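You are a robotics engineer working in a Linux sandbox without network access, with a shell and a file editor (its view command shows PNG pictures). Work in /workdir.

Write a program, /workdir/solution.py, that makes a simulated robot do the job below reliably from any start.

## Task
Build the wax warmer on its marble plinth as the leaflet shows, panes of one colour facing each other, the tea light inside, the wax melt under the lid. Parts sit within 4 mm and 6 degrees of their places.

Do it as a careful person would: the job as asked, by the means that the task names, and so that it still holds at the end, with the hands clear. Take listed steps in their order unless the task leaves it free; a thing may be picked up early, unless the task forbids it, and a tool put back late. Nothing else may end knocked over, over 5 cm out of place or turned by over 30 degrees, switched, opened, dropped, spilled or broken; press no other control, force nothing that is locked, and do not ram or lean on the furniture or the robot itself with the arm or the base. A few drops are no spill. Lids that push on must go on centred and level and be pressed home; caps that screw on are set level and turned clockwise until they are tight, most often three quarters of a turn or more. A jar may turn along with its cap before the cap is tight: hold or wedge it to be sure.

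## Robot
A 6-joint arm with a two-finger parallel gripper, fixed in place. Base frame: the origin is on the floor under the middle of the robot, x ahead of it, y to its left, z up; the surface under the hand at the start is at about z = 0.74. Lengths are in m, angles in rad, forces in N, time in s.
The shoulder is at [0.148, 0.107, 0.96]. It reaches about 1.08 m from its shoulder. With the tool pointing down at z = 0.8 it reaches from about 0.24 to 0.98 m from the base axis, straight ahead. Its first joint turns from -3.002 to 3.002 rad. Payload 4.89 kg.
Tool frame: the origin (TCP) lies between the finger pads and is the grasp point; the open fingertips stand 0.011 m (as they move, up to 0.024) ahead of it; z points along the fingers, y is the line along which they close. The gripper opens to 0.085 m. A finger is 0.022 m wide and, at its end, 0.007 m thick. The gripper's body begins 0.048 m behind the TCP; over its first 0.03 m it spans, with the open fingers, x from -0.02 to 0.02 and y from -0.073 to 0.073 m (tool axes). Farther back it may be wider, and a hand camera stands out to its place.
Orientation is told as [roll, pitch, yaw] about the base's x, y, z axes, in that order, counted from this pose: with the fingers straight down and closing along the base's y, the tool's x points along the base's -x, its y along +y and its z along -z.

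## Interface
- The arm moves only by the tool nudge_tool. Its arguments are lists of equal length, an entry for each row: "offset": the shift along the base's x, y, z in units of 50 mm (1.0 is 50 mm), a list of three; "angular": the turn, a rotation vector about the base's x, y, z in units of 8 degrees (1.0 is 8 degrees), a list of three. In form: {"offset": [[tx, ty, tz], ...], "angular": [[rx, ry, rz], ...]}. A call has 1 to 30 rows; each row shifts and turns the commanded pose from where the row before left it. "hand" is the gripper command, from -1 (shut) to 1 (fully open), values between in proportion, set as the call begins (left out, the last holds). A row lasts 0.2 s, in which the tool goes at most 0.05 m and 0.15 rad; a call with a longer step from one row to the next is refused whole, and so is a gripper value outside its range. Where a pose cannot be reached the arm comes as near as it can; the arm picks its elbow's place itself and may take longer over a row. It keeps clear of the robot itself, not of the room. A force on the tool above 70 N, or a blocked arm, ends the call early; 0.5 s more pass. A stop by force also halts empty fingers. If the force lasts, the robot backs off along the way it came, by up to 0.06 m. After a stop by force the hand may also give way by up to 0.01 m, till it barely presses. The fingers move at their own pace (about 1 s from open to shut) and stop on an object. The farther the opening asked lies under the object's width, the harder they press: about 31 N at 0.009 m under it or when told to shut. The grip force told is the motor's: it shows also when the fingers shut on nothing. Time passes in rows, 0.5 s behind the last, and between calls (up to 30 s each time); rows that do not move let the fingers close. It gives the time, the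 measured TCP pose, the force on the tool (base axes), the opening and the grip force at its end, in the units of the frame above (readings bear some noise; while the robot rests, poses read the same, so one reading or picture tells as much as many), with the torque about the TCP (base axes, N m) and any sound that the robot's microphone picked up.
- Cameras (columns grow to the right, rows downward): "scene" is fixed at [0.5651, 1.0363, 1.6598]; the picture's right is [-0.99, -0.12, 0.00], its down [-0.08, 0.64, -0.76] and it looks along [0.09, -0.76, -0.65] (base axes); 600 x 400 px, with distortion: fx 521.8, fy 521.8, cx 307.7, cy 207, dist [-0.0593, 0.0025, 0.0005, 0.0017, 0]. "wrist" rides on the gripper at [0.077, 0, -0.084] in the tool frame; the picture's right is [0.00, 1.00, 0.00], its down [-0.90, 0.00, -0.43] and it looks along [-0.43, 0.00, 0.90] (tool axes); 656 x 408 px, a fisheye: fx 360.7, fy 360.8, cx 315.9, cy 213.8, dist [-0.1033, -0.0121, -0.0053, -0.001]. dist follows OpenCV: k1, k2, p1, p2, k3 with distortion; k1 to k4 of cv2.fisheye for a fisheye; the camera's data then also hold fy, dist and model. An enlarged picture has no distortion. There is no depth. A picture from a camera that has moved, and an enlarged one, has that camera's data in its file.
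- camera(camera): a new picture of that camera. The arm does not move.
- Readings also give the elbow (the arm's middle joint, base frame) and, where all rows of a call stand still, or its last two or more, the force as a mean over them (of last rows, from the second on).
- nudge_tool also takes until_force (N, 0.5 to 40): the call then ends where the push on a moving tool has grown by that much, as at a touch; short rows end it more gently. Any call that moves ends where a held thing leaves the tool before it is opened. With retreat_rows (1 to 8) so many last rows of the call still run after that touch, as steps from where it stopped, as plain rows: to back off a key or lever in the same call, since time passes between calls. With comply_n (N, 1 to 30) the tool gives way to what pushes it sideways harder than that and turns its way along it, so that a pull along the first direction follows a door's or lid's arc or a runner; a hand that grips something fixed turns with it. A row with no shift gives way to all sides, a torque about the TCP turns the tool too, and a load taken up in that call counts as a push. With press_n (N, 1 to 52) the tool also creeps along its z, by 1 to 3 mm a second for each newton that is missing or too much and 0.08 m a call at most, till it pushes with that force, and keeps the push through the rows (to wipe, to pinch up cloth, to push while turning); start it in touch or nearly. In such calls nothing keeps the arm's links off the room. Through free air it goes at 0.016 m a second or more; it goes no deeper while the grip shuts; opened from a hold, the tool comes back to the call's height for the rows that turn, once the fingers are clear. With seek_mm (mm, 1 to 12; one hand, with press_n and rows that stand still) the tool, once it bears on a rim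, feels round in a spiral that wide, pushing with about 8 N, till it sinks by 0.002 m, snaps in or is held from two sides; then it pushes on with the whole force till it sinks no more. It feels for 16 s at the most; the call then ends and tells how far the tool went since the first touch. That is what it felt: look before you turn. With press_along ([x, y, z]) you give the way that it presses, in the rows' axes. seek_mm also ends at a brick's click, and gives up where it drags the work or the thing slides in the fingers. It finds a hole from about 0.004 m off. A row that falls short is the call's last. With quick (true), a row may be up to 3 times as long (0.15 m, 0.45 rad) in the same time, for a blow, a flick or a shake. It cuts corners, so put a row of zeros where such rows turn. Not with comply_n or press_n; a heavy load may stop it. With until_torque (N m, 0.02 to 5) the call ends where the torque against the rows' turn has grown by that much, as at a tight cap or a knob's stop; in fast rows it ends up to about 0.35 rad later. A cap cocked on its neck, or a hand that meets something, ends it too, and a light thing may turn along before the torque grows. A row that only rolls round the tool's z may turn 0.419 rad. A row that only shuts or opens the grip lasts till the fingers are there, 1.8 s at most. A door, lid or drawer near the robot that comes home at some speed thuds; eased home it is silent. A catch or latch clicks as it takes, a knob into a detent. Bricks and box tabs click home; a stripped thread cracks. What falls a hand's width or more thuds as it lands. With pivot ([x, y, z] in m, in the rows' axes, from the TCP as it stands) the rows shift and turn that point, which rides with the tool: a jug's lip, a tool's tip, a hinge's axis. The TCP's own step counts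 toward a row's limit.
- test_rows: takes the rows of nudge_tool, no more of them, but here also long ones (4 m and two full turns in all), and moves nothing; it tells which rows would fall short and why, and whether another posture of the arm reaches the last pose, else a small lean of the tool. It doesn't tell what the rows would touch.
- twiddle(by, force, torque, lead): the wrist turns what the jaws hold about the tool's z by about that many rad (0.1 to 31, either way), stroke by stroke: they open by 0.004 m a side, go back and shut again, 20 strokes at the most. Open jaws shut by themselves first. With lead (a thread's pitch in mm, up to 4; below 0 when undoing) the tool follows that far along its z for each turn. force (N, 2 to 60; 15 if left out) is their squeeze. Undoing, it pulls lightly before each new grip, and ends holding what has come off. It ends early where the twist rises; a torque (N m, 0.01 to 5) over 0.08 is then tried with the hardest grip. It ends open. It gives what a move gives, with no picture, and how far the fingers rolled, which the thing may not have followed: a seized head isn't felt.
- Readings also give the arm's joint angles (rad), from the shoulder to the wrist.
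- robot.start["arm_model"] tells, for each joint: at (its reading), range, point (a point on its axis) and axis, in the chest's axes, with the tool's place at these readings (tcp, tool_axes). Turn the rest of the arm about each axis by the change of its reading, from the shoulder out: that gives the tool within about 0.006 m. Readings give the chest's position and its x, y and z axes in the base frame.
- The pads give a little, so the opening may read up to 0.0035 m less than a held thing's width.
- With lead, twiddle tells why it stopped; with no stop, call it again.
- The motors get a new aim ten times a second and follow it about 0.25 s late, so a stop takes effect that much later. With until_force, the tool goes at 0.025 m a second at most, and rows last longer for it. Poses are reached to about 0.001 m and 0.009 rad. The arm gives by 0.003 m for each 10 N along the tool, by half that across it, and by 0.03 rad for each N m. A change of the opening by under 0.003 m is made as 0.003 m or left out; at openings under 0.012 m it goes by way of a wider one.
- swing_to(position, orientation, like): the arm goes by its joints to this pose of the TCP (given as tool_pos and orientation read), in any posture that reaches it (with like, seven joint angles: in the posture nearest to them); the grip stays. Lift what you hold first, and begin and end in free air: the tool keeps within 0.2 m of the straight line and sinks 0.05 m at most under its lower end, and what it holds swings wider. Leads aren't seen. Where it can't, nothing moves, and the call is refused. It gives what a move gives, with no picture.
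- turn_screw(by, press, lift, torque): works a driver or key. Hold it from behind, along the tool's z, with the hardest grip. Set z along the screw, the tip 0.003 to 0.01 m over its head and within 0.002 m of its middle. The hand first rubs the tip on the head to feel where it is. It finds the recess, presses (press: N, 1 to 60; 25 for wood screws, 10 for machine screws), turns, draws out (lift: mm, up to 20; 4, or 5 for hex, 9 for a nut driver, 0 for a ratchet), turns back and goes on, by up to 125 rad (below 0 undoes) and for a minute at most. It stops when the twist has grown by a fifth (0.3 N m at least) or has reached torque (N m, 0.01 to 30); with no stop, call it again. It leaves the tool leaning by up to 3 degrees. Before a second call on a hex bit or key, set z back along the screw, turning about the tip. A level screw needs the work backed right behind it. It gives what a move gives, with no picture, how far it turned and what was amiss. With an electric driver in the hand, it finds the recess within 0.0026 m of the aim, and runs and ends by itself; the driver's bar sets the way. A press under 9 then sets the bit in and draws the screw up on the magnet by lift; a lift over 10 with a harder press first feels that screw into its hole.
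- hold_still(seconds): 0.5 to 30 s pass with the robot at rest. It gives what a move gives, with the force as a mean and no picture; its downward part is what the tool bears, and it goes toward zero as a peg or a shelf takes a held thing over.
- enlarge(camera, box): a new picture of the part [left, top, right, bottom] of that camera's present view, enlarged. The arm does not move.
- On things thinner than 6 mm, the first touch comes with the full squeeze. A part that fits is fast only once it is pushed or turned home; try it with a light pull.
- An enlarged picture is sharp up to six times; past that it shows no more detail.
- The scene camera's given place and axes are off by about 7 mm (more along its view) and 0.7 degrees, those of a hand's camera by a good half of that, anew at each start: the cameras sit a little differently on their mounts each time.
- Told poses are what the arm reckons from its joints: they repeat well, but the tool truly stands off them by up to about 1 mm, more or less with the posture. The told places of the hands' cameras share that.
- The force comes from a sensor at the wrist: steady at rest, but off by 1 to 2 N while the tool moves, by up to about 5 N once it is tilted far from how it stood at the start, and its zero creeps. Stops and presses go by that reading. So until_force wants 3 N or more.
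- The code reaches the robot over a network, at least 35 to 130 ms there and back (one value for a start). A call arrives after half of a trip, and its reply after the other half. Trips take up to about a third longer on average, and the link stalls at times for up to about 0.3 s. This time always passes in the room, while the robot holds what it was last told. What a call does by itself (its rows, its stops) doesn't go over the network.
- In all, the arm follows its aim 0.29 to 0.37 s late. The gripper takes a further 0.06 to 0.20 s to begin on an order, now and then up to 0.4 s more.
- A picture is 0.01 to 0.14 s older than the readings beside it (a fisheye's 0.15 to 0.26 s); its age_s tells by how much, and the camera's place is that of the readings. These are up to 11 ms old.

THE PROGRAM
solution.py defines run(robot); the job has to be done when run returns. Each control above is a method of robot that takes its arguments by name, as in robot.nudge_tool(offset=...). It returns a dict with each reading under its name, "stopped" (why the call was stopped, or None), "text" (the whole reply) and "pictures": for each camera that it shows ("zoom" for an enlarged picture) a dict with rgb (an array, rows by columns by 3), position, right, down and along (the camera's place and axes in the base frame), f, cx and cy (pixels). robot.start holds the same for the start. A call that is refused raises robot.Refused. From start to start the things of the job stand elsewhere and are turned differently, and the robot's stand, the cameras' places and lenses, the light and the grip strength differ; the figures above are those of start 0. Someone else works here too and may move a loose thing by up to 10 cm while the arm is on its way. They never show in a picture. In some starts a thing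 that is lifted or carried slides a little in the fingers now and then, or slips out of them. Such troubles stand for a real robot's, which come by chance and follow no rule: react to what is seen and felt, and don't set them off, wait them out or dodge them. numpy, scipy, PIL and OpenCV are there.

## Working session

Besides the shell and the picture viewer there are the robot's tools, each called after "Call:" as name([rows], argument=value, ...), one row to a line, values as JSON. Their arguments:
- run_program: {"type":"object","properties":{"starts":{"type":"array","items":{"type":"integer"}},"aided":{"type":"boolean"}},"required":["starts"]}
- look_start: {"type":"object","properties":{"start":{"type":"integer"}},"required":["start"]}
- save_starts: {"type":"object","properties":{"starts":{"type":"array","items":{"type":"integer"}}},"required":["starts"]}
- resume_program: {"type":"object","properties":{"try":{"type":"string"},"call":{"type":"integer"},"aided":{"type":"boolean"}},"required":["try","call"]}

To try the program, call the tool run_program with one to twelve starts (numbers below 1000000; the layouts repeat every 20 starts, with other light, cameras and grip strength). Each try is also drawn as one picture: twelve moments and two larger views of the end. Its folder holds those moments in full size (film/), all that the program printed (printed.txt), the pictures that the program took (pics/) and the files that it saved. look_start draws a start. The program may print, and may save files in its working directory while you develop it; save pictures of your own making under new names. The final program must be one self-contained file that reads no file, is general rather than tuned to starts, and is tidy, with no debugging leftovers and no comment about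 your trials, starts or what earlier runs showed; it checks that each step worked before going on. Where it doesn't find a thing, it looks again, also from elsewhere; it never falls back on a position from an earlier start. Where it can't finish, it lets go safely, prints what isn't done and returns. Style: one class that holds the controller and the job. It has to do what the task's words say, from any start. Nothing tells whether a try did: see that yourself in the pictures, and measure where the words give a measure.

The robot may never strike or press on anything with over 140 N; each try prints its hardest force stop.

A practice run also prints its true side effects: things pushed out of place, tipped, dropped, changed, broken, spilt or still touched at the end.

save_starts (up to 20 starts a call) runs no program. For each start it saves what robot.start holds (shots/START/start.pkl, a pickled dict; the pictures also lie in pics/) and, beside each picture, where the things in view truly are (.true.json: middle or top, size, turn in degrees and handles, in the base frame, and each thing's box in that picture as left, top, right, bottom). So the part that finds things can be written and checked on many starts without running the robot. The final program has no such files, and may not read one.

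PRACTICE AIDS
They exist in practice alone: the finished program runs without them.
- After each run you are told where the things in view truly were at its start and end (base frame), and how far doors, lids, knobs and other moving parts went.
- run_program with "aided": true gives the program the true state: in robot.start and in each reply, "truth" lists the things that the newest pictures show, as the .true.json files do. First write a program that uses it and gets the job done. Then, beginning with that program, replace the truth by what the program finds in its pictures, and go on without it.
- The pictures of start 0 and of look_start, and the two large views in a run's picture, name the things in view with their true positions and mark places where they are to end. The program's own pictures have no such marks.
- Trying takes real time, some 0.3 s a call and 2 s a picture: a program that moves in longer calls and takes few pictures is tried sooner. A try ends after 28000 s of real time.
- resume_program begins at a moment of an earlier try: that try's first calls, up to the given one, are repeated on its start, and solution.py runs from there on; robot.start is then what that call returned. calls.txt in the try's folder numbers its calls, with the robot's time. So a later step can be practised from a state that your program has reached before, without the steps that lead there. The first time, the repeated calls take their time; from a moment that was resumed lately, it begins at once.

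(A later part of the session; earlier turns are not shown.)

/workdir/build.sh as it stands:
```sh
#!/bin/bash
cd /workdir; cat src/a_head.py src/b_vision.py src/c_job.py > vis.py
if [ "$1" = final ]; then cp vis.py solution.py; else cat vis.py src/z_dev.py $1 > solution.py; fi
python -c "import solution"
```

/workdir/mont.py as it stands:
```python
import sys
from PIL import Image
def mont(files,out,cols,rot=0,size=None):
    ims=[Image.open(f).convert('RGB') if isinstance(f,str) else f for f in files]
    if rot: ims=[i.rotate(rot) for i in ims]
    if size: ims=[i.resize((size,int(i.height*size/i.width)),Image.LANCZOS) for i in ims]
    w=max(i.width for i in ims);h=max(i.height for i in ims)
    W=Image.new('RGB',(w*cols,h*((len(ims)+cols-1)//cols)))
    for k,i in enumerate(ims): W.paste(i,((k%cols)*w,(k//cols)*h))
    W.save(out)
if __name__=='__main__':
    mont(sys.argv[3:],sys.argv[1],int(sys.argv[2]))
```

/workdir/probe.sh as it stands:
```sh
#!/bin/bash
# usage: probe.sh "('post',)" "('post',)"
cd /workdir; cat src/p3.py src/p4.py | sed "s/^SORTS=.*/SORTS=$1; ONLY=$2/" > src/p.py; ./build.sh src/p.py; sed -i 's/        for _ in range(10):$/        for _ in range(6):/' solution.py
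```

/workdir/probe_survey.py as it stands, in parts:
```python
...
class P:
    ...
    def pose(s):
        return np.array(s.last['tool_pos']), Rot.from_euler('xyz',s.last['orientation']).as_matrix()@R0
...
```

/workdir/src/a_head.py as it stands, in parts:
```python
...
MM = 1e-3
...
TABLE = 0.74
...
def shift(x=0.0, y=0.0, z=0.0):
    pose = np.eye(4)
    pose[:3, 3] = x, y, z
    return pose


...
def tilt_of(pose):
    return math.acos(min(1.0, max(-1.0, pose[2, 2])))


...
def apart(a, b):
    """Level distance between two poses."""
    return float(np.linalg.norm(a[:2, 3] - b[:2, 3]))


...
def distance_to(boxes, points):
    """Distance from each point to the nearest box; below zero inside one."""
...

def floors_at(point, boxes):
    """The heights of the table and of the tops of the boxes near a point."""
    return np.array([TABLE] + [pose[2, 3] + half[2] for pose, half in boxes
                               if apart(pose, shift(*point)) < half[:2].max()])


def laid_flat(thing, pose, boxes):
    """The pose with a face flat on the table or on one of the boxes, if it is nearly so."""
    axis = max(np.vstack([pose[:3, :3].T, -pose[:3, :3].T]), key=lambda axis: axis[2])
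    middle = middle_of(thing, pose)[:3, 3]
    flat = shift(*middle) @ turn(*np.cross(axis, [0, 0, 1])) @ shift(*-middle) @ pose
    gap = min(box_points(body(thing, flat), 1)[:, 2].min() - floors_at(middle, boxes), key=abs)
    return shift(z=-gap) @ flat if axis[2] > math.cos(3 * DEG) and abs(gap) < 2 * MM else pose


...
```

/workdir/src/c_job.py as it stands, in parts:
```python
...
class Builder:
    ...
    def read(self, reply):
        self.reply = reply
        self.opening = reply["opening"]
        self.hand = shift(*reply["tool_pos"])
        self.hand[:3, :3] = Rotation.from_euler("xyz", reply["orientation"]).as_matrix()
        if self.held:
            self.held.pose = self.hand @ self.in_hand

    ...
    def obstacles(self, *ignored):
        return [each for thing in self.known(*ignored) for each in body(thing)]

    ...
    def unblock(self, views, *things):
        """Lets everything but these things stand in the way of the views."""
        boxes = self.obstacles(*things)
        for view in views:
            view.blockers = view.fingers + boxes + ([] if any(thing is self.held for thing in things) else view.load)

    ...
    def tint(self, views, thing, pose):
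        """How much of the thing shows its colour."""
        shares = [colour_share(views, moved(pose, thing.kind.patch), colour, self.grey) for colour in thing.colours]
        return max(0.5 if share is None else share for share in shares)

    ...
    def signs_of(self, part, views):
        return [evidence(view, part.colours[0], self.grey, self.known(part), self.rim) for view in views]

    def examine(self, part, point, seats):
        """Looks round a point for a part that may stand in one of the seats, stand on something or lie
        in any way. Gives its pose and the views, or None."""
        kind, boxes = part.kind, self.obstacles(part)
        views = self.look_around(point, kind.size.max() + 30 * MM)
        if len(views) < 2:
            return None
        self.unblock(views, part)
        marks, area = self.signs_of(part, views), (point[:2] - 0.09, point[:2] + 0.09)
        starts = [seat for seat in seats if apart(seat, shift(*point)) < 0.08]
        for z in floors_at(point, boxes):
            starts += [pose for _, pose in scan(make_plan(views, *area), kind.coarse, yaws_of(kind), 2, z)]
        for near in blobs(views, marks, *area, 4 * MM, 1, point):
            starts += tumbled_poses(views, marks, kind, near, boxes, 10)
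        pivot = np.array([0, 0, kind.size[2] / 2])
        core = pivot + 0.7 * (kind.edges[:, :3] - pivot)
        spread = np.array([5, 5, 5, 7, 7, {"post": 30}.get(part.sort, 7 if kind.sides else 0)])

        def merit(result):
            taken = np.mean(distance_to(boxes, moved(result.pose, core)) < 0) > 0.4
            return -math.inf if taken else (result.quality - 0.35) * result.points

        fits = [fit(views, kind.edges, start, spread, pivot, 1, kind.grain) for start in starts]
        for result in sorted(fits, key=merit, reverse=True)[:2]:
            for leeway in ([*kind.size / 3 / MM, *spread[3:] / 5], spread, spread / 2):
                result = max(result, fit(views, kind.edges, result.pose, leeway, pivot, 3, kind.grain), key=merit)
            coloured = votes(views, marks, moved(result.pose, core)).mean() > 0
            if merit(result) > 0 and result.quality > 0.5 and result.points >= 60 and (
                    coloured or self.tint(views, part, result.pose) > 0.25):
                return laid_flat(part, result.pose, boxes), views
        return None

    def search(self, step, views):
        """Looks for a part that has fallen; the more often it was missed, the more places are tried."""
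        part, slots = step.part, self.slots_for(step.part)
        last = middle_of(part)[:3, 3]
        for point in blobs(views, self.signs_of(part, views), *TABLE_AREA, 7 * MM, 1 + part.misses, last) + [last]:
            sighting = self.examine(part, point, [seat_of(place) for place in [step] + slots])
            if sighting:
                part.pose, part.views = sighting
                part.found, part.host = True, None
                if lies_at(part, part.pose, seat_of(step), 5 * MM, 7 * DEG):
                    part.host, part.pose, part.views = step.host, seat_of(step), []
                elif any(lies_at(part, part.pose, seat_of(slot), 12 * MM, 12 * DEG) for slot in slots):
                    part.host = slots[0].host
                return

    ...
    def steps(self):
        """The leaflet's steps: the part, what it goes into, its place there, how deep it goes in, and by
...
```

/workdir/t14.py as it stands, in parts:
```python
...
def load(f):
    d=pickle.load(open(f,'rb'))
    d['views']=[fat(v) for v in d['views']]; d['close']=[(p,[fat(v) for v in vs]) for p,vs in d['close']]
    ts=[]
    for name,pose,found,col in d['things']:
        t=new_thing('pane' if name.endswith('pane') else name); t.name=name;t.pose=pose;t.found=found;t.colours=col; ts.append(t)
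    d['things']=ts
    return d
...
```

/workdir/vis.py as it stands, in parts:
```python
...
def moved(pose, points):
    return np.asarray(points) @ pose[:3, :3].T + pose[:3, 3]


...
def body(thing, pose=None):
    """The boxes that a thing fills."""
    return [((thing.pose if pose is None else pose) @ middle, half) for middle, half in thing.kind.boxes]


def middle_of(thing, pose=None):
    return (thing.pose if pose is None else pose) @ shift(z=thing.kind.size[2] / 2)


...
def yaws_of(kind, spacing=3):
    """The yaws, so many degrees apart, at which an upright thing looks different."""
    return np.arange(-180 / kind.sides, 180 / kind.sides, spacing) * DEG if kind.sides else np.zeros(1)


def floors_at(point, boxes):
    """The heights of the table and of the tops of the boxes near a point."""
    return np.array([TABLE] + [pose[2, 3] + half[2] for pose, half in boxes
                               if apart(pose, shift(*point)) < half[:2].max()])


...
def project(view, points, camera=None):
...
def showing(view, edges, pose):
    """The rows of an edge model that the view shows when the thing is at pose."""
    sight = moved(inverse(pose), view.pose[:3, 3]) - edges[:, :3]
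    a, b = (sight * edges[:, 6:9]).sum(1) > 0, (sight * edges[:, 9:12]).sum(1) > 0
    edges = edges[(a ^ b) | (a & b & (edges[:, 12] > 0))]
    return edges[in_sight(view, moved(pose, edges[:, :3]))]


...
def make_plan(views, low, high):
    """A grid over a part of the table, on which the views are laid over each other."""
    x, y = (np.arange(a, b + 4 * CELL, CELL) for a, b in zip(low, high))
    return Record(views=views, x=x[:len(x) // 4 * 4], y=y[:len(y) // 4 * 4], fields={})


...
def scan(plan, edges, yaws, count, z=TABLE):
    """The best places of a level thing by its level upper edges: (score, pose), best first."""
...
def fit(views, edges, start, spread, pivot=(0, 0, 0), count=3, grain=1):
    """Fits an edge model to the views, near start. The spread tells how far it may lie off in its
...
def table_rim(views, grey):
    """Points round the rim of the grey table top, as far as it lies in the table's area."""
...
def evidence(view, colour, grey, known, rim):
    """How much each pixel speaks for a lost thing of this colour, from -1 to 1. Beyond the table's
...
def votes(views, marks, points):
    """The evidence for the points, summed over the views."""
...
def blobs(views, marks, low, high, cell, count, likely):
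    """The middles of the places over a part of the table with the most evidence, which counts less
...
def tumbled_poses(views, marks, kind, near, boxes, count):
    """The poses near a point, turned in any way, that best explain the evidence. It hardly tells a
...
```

```bash
cd /workdir && cat > t26.py <<'EOF'
from t14 import *
import vis
from mont import mont
ims=[]
for f in sys.argv[1:]:
    d=load(f); known=[t for t in d['things'] if t.found]; part=[t for t in d['things'] if t.name==d['name'] and not t.found][0]
    boxes=[b for t in known for b in body(t)]
    print(f,d['truth'],[(p.round(3),len(v)) for p,v in d['close']])
    print('  known posts',[t.pose[:3,3].round(3).tolist() for t in known if t.sort=='post'])
    point,close=d['close'][0]
    for v in close: v.blockers=v.fingers+boxes
    area=(point[:2]-0.09,point[:2]+0.09); ps=[]
    for z in floors_at(point,boxes):
        for sc,p in scan(make_plan(close,*area),part.kind.coarse,yaws_of(part.kind),3,z):
            r=fit(close,part.kind.edges,p,(5,5,5,7,7,30),(0,0,0.062),1)
            print('  z %.3f score %.2f'%(z,sc),p[:3,3].round(3),'->',middle_of(part,r.pose)[:3,3].round(3),'%.2f %d'%(r.quality,r.points)); ps.append(r)
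    ps.sort(key=lambda r:-r.quality)
    for v in close:
        im=v.rgb.copy()
        for r,c in zip(ps,[(0,255,255),(255,0,255)]):
            for u,w in project(v,moved(r.pose,showing(v,part.kind.edges,r.pose)[:,:3])): cv2.circle(im,(int(u),int(w)),1,c,-1)
        ims.append(Image.fromarray(im))
    while len(ims)%4: ims.append(Image.new('RGB',(9,9)))
mont(ims,'m.png',4,size=380)
EOF
python t26.py runs/020_start20/search00.pkl runs/020_start36/search02.pkl runs/020_start25/search08.pkl runs/016_start25/search01.pkl
```

```text
runs/020_start20/search00.pkl {(0.8, 0.057, 0.81): (0, -96.0), (0.794, 0.009, 0.81): (0, -96.0), (0.817, 0.047, 0.832): (0, -98.0), (0.842, 0.004, 0.81): (0, -96.0), (0.821, 0.03, 0.755): (0, -96.0)} [(array([0.833, 0.036, 0.778]), 4), (array([0.869, 0.005, 0.746]), 4), (array([0.772, 0.043, 0.957]), 4)]
  known posts [[0.843, 0.004, 0.748], [0.8, 0.057, 0.748], [0.795, 0.009, 0.748]]
  z 0.740 score 0.37 [ 0.921 -0.04   0.74 ] -> [ 0.923 -0.035  0.8  ] 0.07 1326
  z 0.740 score 0.31 [0.821 0.01  0.74 ] -> [0.829 0.009 0.804] 0.19 742
  z 0.740 score 0.29 [0.827 0.092 0.74 ] -> [0.823 0.084 0.803] 0.09 1501
  z 0.770 score 0.48 [ 0.819 -0.044  0.77 ] -> [ 0.813 -0.041  0.833] 0.06 1484
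  z 0.770 score 0.44 [ 0.793 -0.036  0.77 ] -> [ 0.788 -0.035  0.837] 0.09 1327
  z 0.770 score 0.43 [ 0.921 -0.002  0.77 ] -> [ 0.926 -0.007  0.83 ] 0.05 933
runs/020_start36/search02.pkl {(0.597, -0.094, 0.832): (14, -60.0), (0.582, -0.111, 0.81): (7, -64.0), (0.807, -0.085, 0.81): (0, -51.0), (0.865, -0.157, 0.81): (0, -51.0), (0.599, -0.076, 0.755): (0, -64.0)} [(array([ 0.616, -0.096,  0.769]), 4), (array([ 0.588, -0.089,  0.852]), 4), (array([ 0.627, -0.092,  0.957]), 4)]
  known posts [[0.807, -0.085, 0.748], [0.864, -0.157, 0.748], [0.587, -0.107, 0.748]]
  z 0.740 score 0.43 [ 0.598 -0.014  0.74 ] -> [ 0.598 -0.023  0.8  ] 0.06 1198
  z 0.740 score 0.38 [ 0.68  -0.126  0.74 ] -> [ 0.686 -0.124  0.801] 0.07 1444
  z 0.740 score 0.37 [ 0.61  -0.088  0.74 ] -> [ 0.609 -0.091  0.806] 0.16 1197
  z 0.770 score 0.70 [ 0.568 -0.018  0.77 ] -> [ 0.571 -0.023  0.83 ] 0.08 1329
  z 0.770 score 0.44 [ 0.586 -0.168  0.77 ] -> [ 0.585 -0.163  0.834] 0.05 1517
  z 0.770 score 0.43 [ 0.594 -0.006  0.77 ] -> [ 0.594 -0.01   0.828] 0.11 1117
runs/020_start25/search08.pkl {(0.675, -0.094, 0.802): (0, -86.0), (0.654, -0.097, 0.802): (0, -76.0), (0.779, -0.093, 0.81): (0, 93.0), (0.877, -0.18, 0.81): (0, 3.0), (0.602, -0.03, 0.755): (0, -80.0)} [(array([ 0.666, -0.097,  0.802]), 4), (array([ 0.613, -0.022,  0.765]), 4), (array([ 0.676, -0.095,  0.802]), 4)]
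  known posts [[0.877, -0.181, 0.748], [0.78, -0.094, 0.748]]
  z 0.740 score 0.43 [ 0.676 -0.097  0.74 ] -> [ 0.676 -0.096  0.801] 0.43 1642
  z 0.740 score 0.42 [ 0.63  -0.067  0.74 ] -> [ 0.631 -0.067  0.802] 0.10 1304
  z 0.740 score 0.40 [ 0.63  -0.019  0.74 ] -> [ 0.636 -0.017  0.801] 0.05 1278
runs/016_start25/search01.pkl {(0.577, -0.009, 0.81): (0, -77.0), (0.588, -0.056, 0.81): (0, -77.0), (0.871, -0.087, 0.81): (0, -87.0), (0.706, -0.084, 0.802): (0, -87.0), (0.606, -0.027, 0.755): (0, -77.0)} [(array([ 0.706, -0.084,  0.791]), 4), (array([ 0.705, -0.089,  0.852]), 4)]
  known posts [[0.872, -0.088, 0.748], [0.578, -0.01, 0.748], [0.589, -0.057, 0.748]]
  z 0.740 score 0.74 [ 0.74 -0.09  0.74] -> [ 0.734 -0.085  0.806] 0.12 1026
  z 0.740 score 0.54 [ 0.704 -0.086  0.74 ] -> [ 0.707 -0.085  0.802] 0.49 1245
  z 0.740 score 0.54 [ 0.74 -0.15  0.74] -> [ 0.739 -0.155  0.799] 0.05 968
```

View /workdir/m.png

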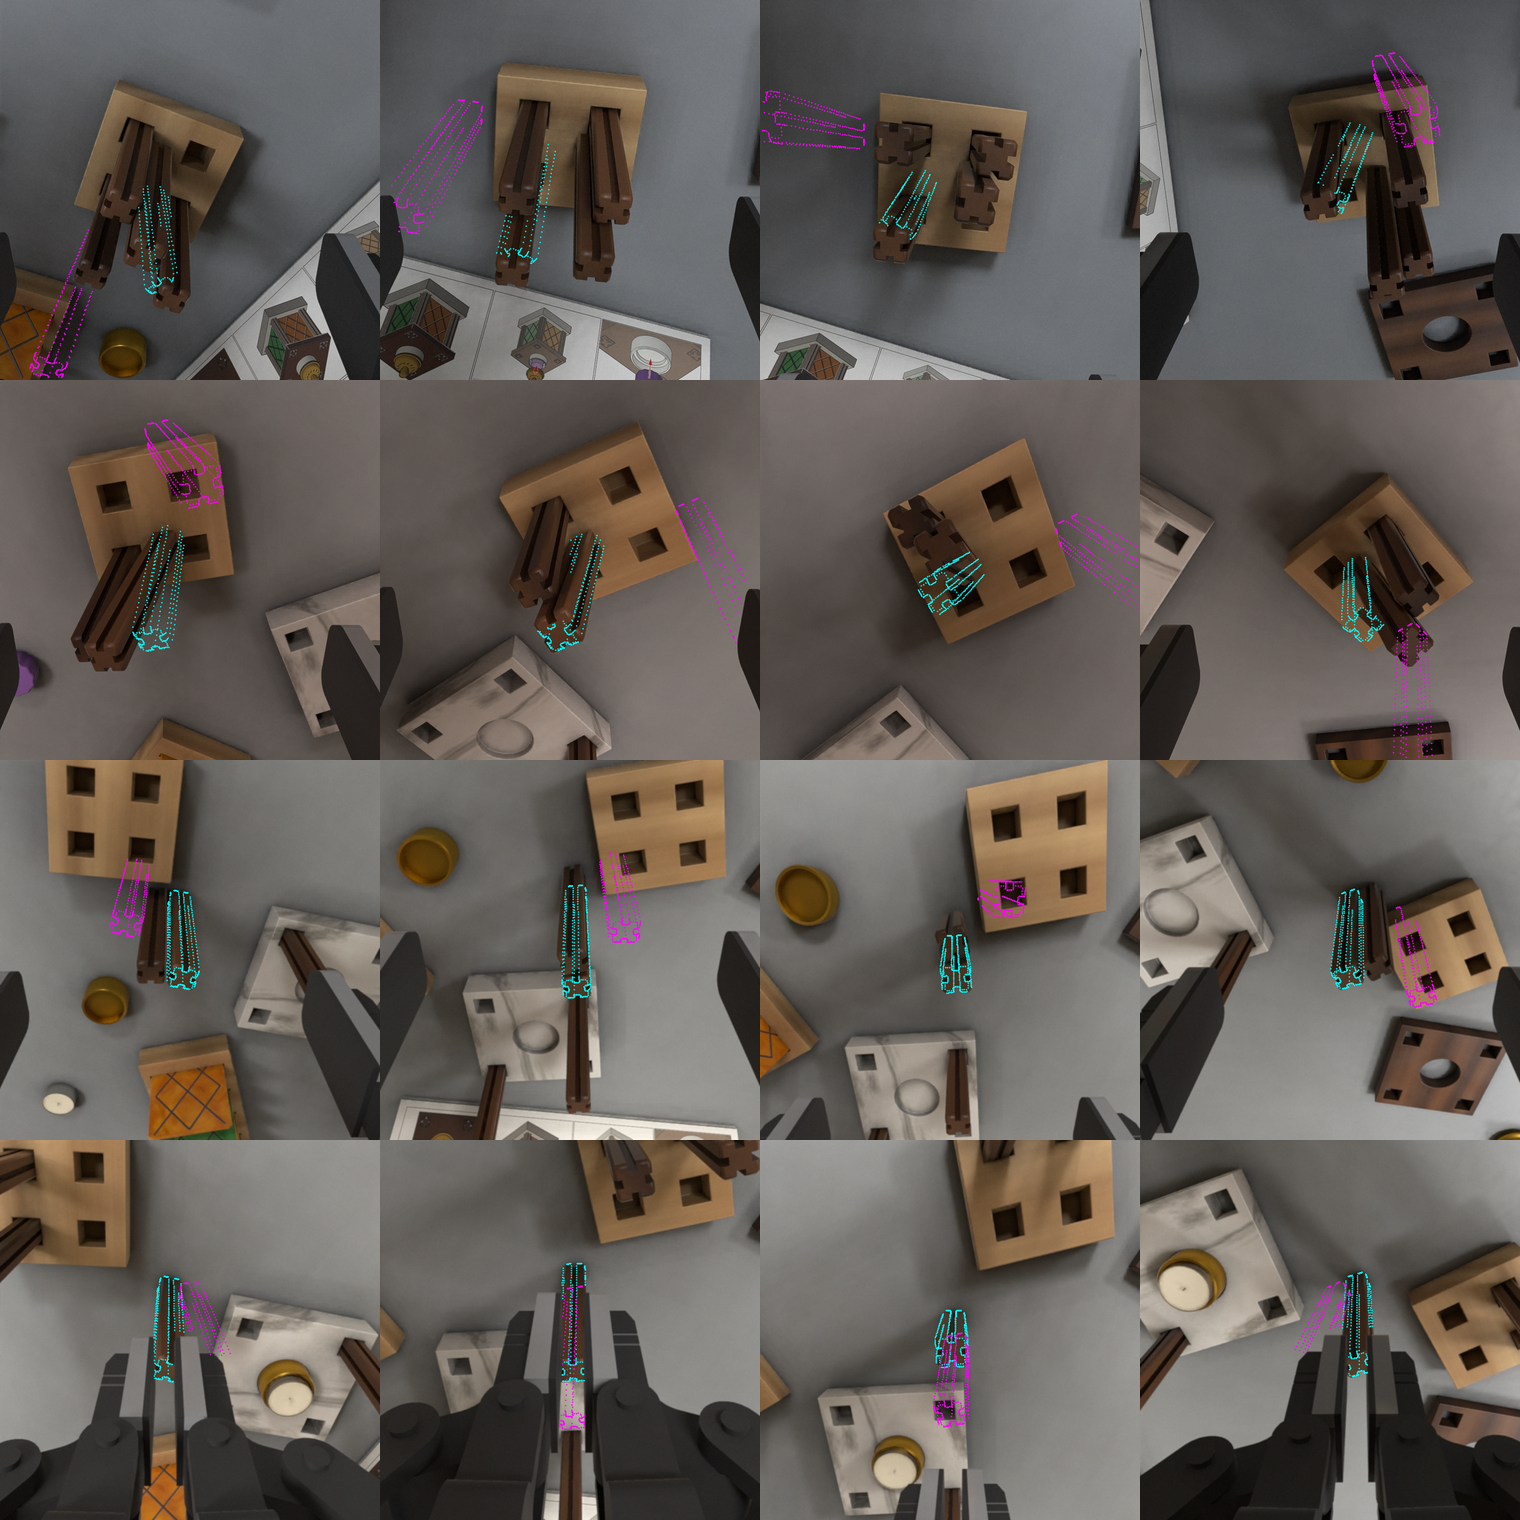

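```bash
cd /workdir && cat > t26.py <<'EOF'
from t14 import *
import vis
from mont import mont
ims=[]
for f in sys.argv[1:]:
    d=load(f); known=[t for t in d['things'] if t.found]; part=[t for t in d['things'] if t.name==d['name'] and not t.found][0]
    boxes=[b for t in known for b in body(t)]; rim=table_rim(d['views'],d['grey'])
    print(f,d['truth'],[(p.round(3),len(v)) for p,v in d['close']])
    point,close=d['close'][0]
    marks=[evidence(v,part.colours[0],d['grey'],known,rim) for v in close]
    for v in close: v.blockers=v.fingers+boxes
    area=(point[:2]-0.09,point[:2]+0.09); ps=[]
    pivot=np.array([0,0,0.062]); core=pivot+0.7*(part.kind.edges[:,:3]-pivot)
    for z in floors_at(point,boxes):
        for sc,p in scan(make_plan(close,*area),part.kind.coarse,yaws_of(part.kind),20,z):
            v=votes(close,marks,moved(p,part.kind.patch)).mean()
            if v<0: continue
            r=fit(close,part.kind.edges,p,(3,3,5,15,15,10),(0,0,0.124),1)
            print('  z %.3f score %.2f votes %.2f'%(z,sc,v),p[:3,3].round(3),'->',middle_of(part,r.pose)[:3,3].round(3),'%.2f %d'%(r.quality,r.points)); ps.append(r)
EOF
python t26.py runs/020_start20/search00.pkl runs/020_start36/search02.pkl runs/020_start25/search08.pkl runs/016_start25/search01.pkl
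```

```text
runs/020_start20/search00.pkl {(0.8, 0.057, 0.81): (0, -96.0), (0.794, 0.009, 0.81): (0, -96.0), (0.817, 0.047, 0.832): (0, -98.0), (0.842, 0.004, 0.81): (0, -96.0), (0.821, 0.03, 0.755): (0, -96.0)} [(array([0.833, 0.036, 0.778]), 4), (array([0.869, 0.005, 0.746]), 4), (array([0.772, 0.043, 0.957]), 4)]
  z 0.740 score 0.27 votes 1.46 [0.817 0.038 0.74 ] -> [0.816 0.044 0.801] 0.26 1053
  z 0.740 score 0.25 votes 0.80 [0.795 0.034 0.74 ] -> [0.801 0.048 0.804] 0.22 891
  z 0.770 score 0.41 votes 2.32 [0.821 0.044 0.77 ] -> [0.818 0.047 0.832] 0.68 1401
runs/020_start36/search02.pkl {(0.597, -0.094, 0.832): (14, -60.0), (0.582, -0.111, 0.81): (7, -64.0), (0.807, -0.085, 0.81): (0, -51.0), (0.865, -0.157, 0.81): (0, -51.0), (0.599, -0.076, 0.755): (0, -64.0)} [(array([ 0.616, -0.096,  0.769]), 4), (array([ 0.588, -0.089,  0.852]), 4), (array([ 0.627, -0.092,  0.957]), 4)]
  z 0.740 score 0.26 votes 0.34 [ 0.578 -0.098  0.74 ] -> [ 0.581 -0.106  0.8  ] 0.29 861
  z 0.770 score 0.43 votes 0.44 [ 0.594 -0.006  0.77 ] -> [ 0.58  -0.018  0.829] 0.07 1123
runs/020_start25/search08.pkl {(0.675, -0.094, 0.802): (0, -86.0), (0.654, -0.097, 0.802): (0, -76.0), (0.779, -0.093, 0.81): (0, 93.0), (0.877, -0.18, 0.81): (0, 3.0), (0.602, -0.03, 0.755): (0, -80.0)} [(array([ 0.666, -0.097,  0.802]), 4), (array([ 0.613, -0.022,  0.765]), 4), (array([ 0.676, -0.095,  0.802]), 4)]
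  z 0.740 score 0.43 votes 3.08 [ 0.676 -0.097  0.74 ] -> [ 0.676 -0.096  0.801] 0.43 1642
  z 0.740 score 0.36 votes 3.03 [ 0.654 -0.097  0.74 ] -> [ 0.655 -0.098  0.801] 0.57 1578
runs/016_start25/search01.pkl {(0.577, -0.009, 0.81): (0, -77.0), (0.588, -0.056, 0.81): (0, -77.0), (0.871, -0.087, 0.81): (0, -87.0), (0.706, -0.084, 0.802): (0, -87.0), (0.606, -0.027, 0.755): (0, -77.0)} [(array([ 0.706, -0.084,  0.791]), 4), (array([ 0.705, -0.089,  0.852]), 4)]
  z 0.740 score 0.54 votes 1.12 [ 0.704 -0.086  0.74 ] -> [ 0.707 -0.085  0.802] 0.49 1244
```

```bash
cd /workdir && python - <<'EOF'
p='src/c_job.py'; s=open(p).read()
a=s.index('    def examine(self, part, point, seats):'); b=s.index('    def search(self, step, views):')
s=s[:a]+'''    def examine(self, part, point, seats):
        """Looks round a point for a part that may stand in one of the seats, stand on something or lie
        in any way. Gives its pose and the views, or None."""
        kind, boxes = part.kind, self.obstacles(part)
        views = self.look_around(point, kind.size.max() + 30 * MM)
        if len(views) < 2:
            return None
        self.unblock(views, part)
        marks, area = self.signs_of(part, views), (point[:2] - 0.09, point[:2] + 0.09)
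        pivot = np.array([0, 0, kind.size[2] / 2])
        core = pivot + 0.7 * (kind.edges[:, :3] - pivot)
        spread = np.array([5, 5, 5, 7, 7, {"post": 30}.get(part.sort, 7 if kind.sides else 0)])

        def coloured(pose):
            return votes(views, marks, moved(pose, core)).mean() > 0 or self.tint(views, part, pose) > 0.25

        def merit(result):
            taken = np.mean(distance_to(boxes, moved(result.pose, core)) < 0) > 0.4
            return -math.inf if taken else (result.quality - 0.35) * result.points

        starts = [seat for seat in seats if apart(seat, shift(*point)) < 0.08]
        for z in floors_at(point, boxes):
            standing = scan(make_plan(views, *area), kind.coarse, yaws_of(kind), 20, z)
            starts += [pose for _, pose in standing if coloured(pose)][:3]
        for near in blobs(views, marks, *area, 4 * MM, 1, point):
            starts += tumbled_poses(views, marks, kind, near, boxes, 10)
        fits = [fit(views, kind.edges, start, spread, pivot, 1, kind.grain) for start in starts]
        for result in sorted(fits, key=merit, reverse=True)[:2]:
            for leeway in ([*kind.size / 3 / MM, *spread[3:] / 5], spread, spread / 2):
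                result = max(result, fit(views, kind.edges, result.pose, leeway, pivot, 3, kind.grain), key=merit)
            clear = result.quality > (0.38 if part.sort == "post" else 0.5) and result.points >= 60
            if clear and merit(result) > 0 and coloured(result.pose):
                return laid_flat(part, result.pose, boxes), views
        return None

'''+s[b:]
open(p,'w').write(s)
EOF
./build.sh; ls runs/*/search*.pkl | wc -l; ls runs/*/search*.pkl | cut -d/ -f2 | cut -c1-3 | uniq -c
cat > t27.py <<'EOF'
from t14 import *
import glob,time,vis
class Fake(Builder):
    def __init__(s,d):
        s.things=d['things']; s.held=None; s.grey=d['grey']; s.d=d; s.n=0
        s.plinth,s.leaflet,s.block,s.stand=s.things[:4]; s.loose=s.things[4:10]; s.posts=s.things[10:14]; s.panes=sorted(s.things[14:],key=lambda t:t.name[0]!='o')
        s.table_places=[]; s.rim=table_rim(d["views"],s.grey)
    def look_around(s,point,size):
        p,v=min(s.d['close'],key=lambda c:np.linalg.norm(c[0]-point),default=(None,None))
        if p is None or np.linalg.norm(p[:2]-point[:2])>0.05: return []
        return v
for f in sys.argv[1:]:
    d=load(f); b=Fake(d); part=[t for t in b.things if t.name==d['name'] and not t.found][0]; part.pose=d['was']; part.misses=1
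    step=b.steps()[d['k']]; step.part=part
    t=time.time(); b.search(step,d['views']); m=middle_of(part)[:3,3]
    tr=min(d['truth'],key=lambda c:np.linalg.norm(m-c),default=None)
    print(f[5:],d['name'],'was',d['result'] is not None,'now',part.found,('err %.1f tilt %.0f/%s'%(1000*np.linalg.norm(m-tr),np.degrees(tilt_of(part.pose)),d['truth'][tr][0]) if part.found and tr else d['truth']),'%.0f s'%(time.time()-t),flush=True)
EOF
cat uniq.txt | wc -l; head -3 uniq.txt
```

```text
260
     65 015
     52 016
     78 018
     65 020
64
runs/015_start20/search00.pkl
runs/015_start21/search00.pkl
runs/015_start23/search00.pkl
```

```bash
cd /workdir && python - <<'EOF'
import glob,pickle,sys
sys.path.insert(0,'.')
import vis
seen=set(); out=[]
for f in sorted(glob.glob('runs/0[12]*/search*.pkl')):
    d=pickle.load(open(f,'rb'))
    key=(f.split('/')[1],d['k'],tuple(sorted((round(c[0],2),round(c[1],2),round(c[2],2)) for c,v in d['truth'].items() if v[0]>1 or c[2] not in(0.81,)and c[2]!=0.755)))
    if key in seen: continue
    seen.add(key); out.append(f)
print(len(out)); open('uniq.txt','w').write('\n'.join(out)+'\n')
EOF
export OMP_NUM_THREADS=1 OPENBLAS_NUM_THREADS=1; (python t27.py $(sed -n '1~2p' uniq.txt) > a.txt 2>&1 &  python t27.py $(sed -n '2~2p' uniq.txt) > b.txt 2>&1; wait); cat a.txt b.txt | sort | wc -l
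```

```text
99
Still running in the background as job /tmp/bash_jobs.1000/c0dd7fdd5d31 (pid 6661).
```

```bash
cd /workdir && cat a.txt b.txt | sort > c.txt; grep -c "now True" c.txt; grep "now False" c.txt | cut -c1-260; echo; grep "now True" c.txt | awk '{for(i=1;i<=NF;i++) if($i=="err" && $(i+1)>3.0) print}' | cut -c1-200; grep -v "now" c.txt | head
```

```text
90
015_start20/search00.pkl post was False now False {(0.799, 0.057, 0.81): (0, -96.0), (0.794, 0.009, 0.81): (0, -96.0), (0.657, 0.028, 0.81): (0, -107.0), (0.842, 0.004, 0.81): (0, -96.0)} 1 s
015_start21/search00.pkl post was False now False {(0.548, 0.081, 0.81): (0, -73.0), (0.562, 0.035, 0.81): (0, -73.0), (0.58, 0.101, 0.817): (16, -75.0), (0.608, 0.049, 0.81): (0, -73.0), (0.578, 0.065, 0.755): (0, -73.0)} 1 s
015_start25/search00.pkl post was False now False {(0.577, -0.009, 0.81): (0, -77.0), (0.588, -0.056, 0.81): (0, -77.0), (0.624, 0.001, 0.81): (0, -71.0), (0.635, -0.046, 0.81): (0, -77.0)} 1 s
015_start29/search00.pkl post was False now False {(0.596, 0.079, 0.81): (0, -90.0), (0.596, 0.031, 0.81): (0, -90.0), (0.692, -0.059, 0.81): (0, -96.0), (0.651, 0.012, 0.791): (43, -90.0)} 1 s
015_start30/search00.pkl post was False now False {(0.536, 0.082, 0.81): (0, -96.0), (0.53, 0.035, 0.81): (0, -96.0), (0.6, 0.047, 0.832): (0, -99.0), (0.578, 0.029, 0.81): (0, -96.0), (0.557, 0.056, 0.755): (0, -96.0)} 1 s
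016_start21/search00.pkl post was False now False {(0.542, 0.078, 0.81): (7, -73.0), (0.562, 0.035, 0.81): (0, -73.0), (0.574, 0.088, 0.82): (22, -73.0), (0.608, 0.049, 0.81): (0, -73.0), (0.578, 0.065, 0.755): (0, -73.0)} 52 s
016_start25/search04.pkl lid was False now False {(0.898, -0.053, 0.758): (128, -151.0)} 21 s
016_start35/search00.pkl post was True now False {(0.803, 0.012, 0.81): (0, -87.0), (0.805, -0.036, 0.81): (0, -87.0), (0.78, 0.007, 0.832): (0, -89.0), (0.853, -0.034, 0.81): (0, -87.0), (0.828, -0.011, 0.755): (0, -87.0)} 34 s
020_start33/search06.pkl post was False now False {(0.699, -0.061, 0.81): (180, 0.0), (0.43, 0.237, 0.749): (90, -66.0), (0.79, -0.059, 0.81): (0, -89.0), (0.792, -0.152, 0.81): (0, -89.0)} 46 s

020_start36/search02.pkl post was False now True err 9.7 tilt 3/7 52 s
```

```bash
cd /workdir && python t26.py runs/016_start35/search00.pkl runs/016_start21/search00.pkl; python t17.py -v runs/016_start35/search00.pkl | head -40
```

```text
runs/016_start35/search00.pkl {(0.803, 0.012, 0.81): (0, -87.0), (0.805, -0.036, 0.81): (0, -87.0), (0.78, 0.007, 0.832): (0, -89.0), (0.853, -0.034, 0.81): (0, -87.0), (0.828, -0.011, 0.755): (0, -87.0)} [(array([ 0.792, -0.048,  0.761]), 4), (array([0.662, 0.311, 0.751]), 4), (array([ 0.709, -0.001,  0.957]), 4)]
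  z 0.740 score 0.60 votes 0.03 [ 0.786 -0.042  0.74 ] -> [ 0.803 -0.036  0.806] 0.25 665
runs/016_start21/search00.pkl {(0.542, 0.078, 0.81): (7, -73.0), (0.562, 0.035, 0.81): (0, -73.0), (0.574, 0.088, 0.82): (22, -73.0), (0.608, 0.049, 0.81): (0, -73.0), (0.578, 0.065, 0.755): (0, -73.0)} [(array([0.568, 0.09 , 0.824]), 4), (array([0.591, 0.053, 0.759]), 4), (array([0.668, 0.074, 0.957]), 4)]
     q 0.16 n 1265 tilt 6 [0.71  0.001 0.743]
     q 0.13 n 702 tilt 10 [0.854 0.02  0.752]
     q 0.13 n 632 tilt 6 [0.815 0.033 0.744]
     q 0.24 n 777 tilt 1 [ 0.791 -0.037  0.744]
     q 0.09 n 801 tilt 1 [0.794 0.045 0.738]
     q 0.15 n 691 tilt 6 [0.804 0.041 0.775]
     q 0.26 n 796 tilt 12 [ 0.788 -0.004  0.768]
     q 0.27 n 865 tilt 4 [ 0.796 -0.006  0.772]
     q 0.18 n 815 tilt 85 [ 0.876 -0.061  0.772]
     q 0.20 n 771 tilt 87 [ 0.875 -0.061  0.77 ]
     q 0.20 n 693 tilt 89 [ 0.874 -0.064  0.768]
     q 0.20 n 737 tilt 88 [ 0.877 -0.06   0.77 ]
     q 0.22 n 547 tilt 92 [0.776 0.012 0.773]
     q 0.24 n 735 tilt 90 [ 0.876 -0.061  0.775]
     q 0.20 n 645 tilt 95 [ 0.878 -0.064  0.782]
     q 0.15 n 742 tilt 95 [0.773 0.014 0.78 ]
     q 0.33 n 665 tilt 122 [ 0.778 -0.052  0.811]
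     q 0.29 n 573 tilt 122 [ 0.78  -0.037  0.808]
     q 0.34 n 634 tilt 121 [ 0.779 -0.052  0.807]
     q 0.31 n 608 tilt 122 [ 0.777 -0.052  0.81 ]
     q 0.31 n 609 tilt 122 [ 0.777 -0.052  0.81 ]
     q 0.29 n 894 tilt 4 [ 0.796 -0.006  0.776]
     q 0.27 n 846 tilt 4 [ 0.796 -0.006  0.774]
     q 0.28 n 887 tilt 3 [ 0.796 -0.008  0.776]
     q 0.14 n 1347 tilt 8 [ 0.711 -0.005  0.746]
     q 0.21 n 1228 tilt 7 [ 0.787 -0.015  0.743]
     q 0.13 n 1619 tilt 9 [ 0.765 -0.063  0.743]
     q 0.15 n 1612 tilt 9 [0.751 0.015 0.737]
     q 0.27 n 727 tilt 106 [0.765 0.003 0.797]
     q 0.19 n 1014 tilt 75 [ 0.886 -0.013  0.76 ]
     q 0.21 n 922 tilt 115 [0.764 0.028 0.819]
     q 0.24 n 759 tilt 110 [0.765 0.009 0.81 ]
     q 0.28 n 622 tilt 118 [ 0.871 -0.044  0.817]
     q 0.25 n 892 tilt 96 [ 0.882 -0.04   0.787]
     q 0.24 n 991 tilt 153 [ 0.827 -0.021  0.87 ]
     q 0.22 n 971 tilt 109 [0.761 0.028 0.81 ]
     q 0.22 n 967 tilt 108 [0.761 0.028 0.81 ]
     q 0.24 n 979 tilt 24 [0.784 0.004 0.749]
     q 0.26 n 673 tilt 106 [0.769 0.003 0.791]
     q 0.25 n 741 tilt 107 [0.766 0.003 0.797]
```

```bash
cd /workdir && python - <<'EOF'
p='src/a_head.py'; s=open(p).read()
a=s.index('def floors_at'); b=s.index('def laid_flat')
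s=s[:a]+'''def floors_at(point, boxes):
    """The heights of the table and of the tops of the broad, low boxes near a point."""
    return np.array([TABLE] + [pose[2, 3] + half[2] for pose, half in boxes
                               if half[2] < half[:2].min() > 0.04 and apart(pose, shift(*point)) < 0.11])


'''+s[b:]
open(p,'w').write(s)
EOF
./build.sh; python t27.py runs/016_start35/search00.pkl; ./probe.sh "('pane',)" "('post','pane')"; grep -n "range(6)" solution.py
```

```text
016_start35/search00.pkl post was True now False {(0.803, 0.012, 0.81): (0, -87.0), (0.805, -0.036, 0.81): (0, -87.0), (0.78, 0.007, 0.832): (0, -89.0), (0.853, -0.034, 0.81): (0, -87.0), (0.828, -0.011, 0.755): (0, -87.0)} 32 s
1506:        for _ in range(6):
```

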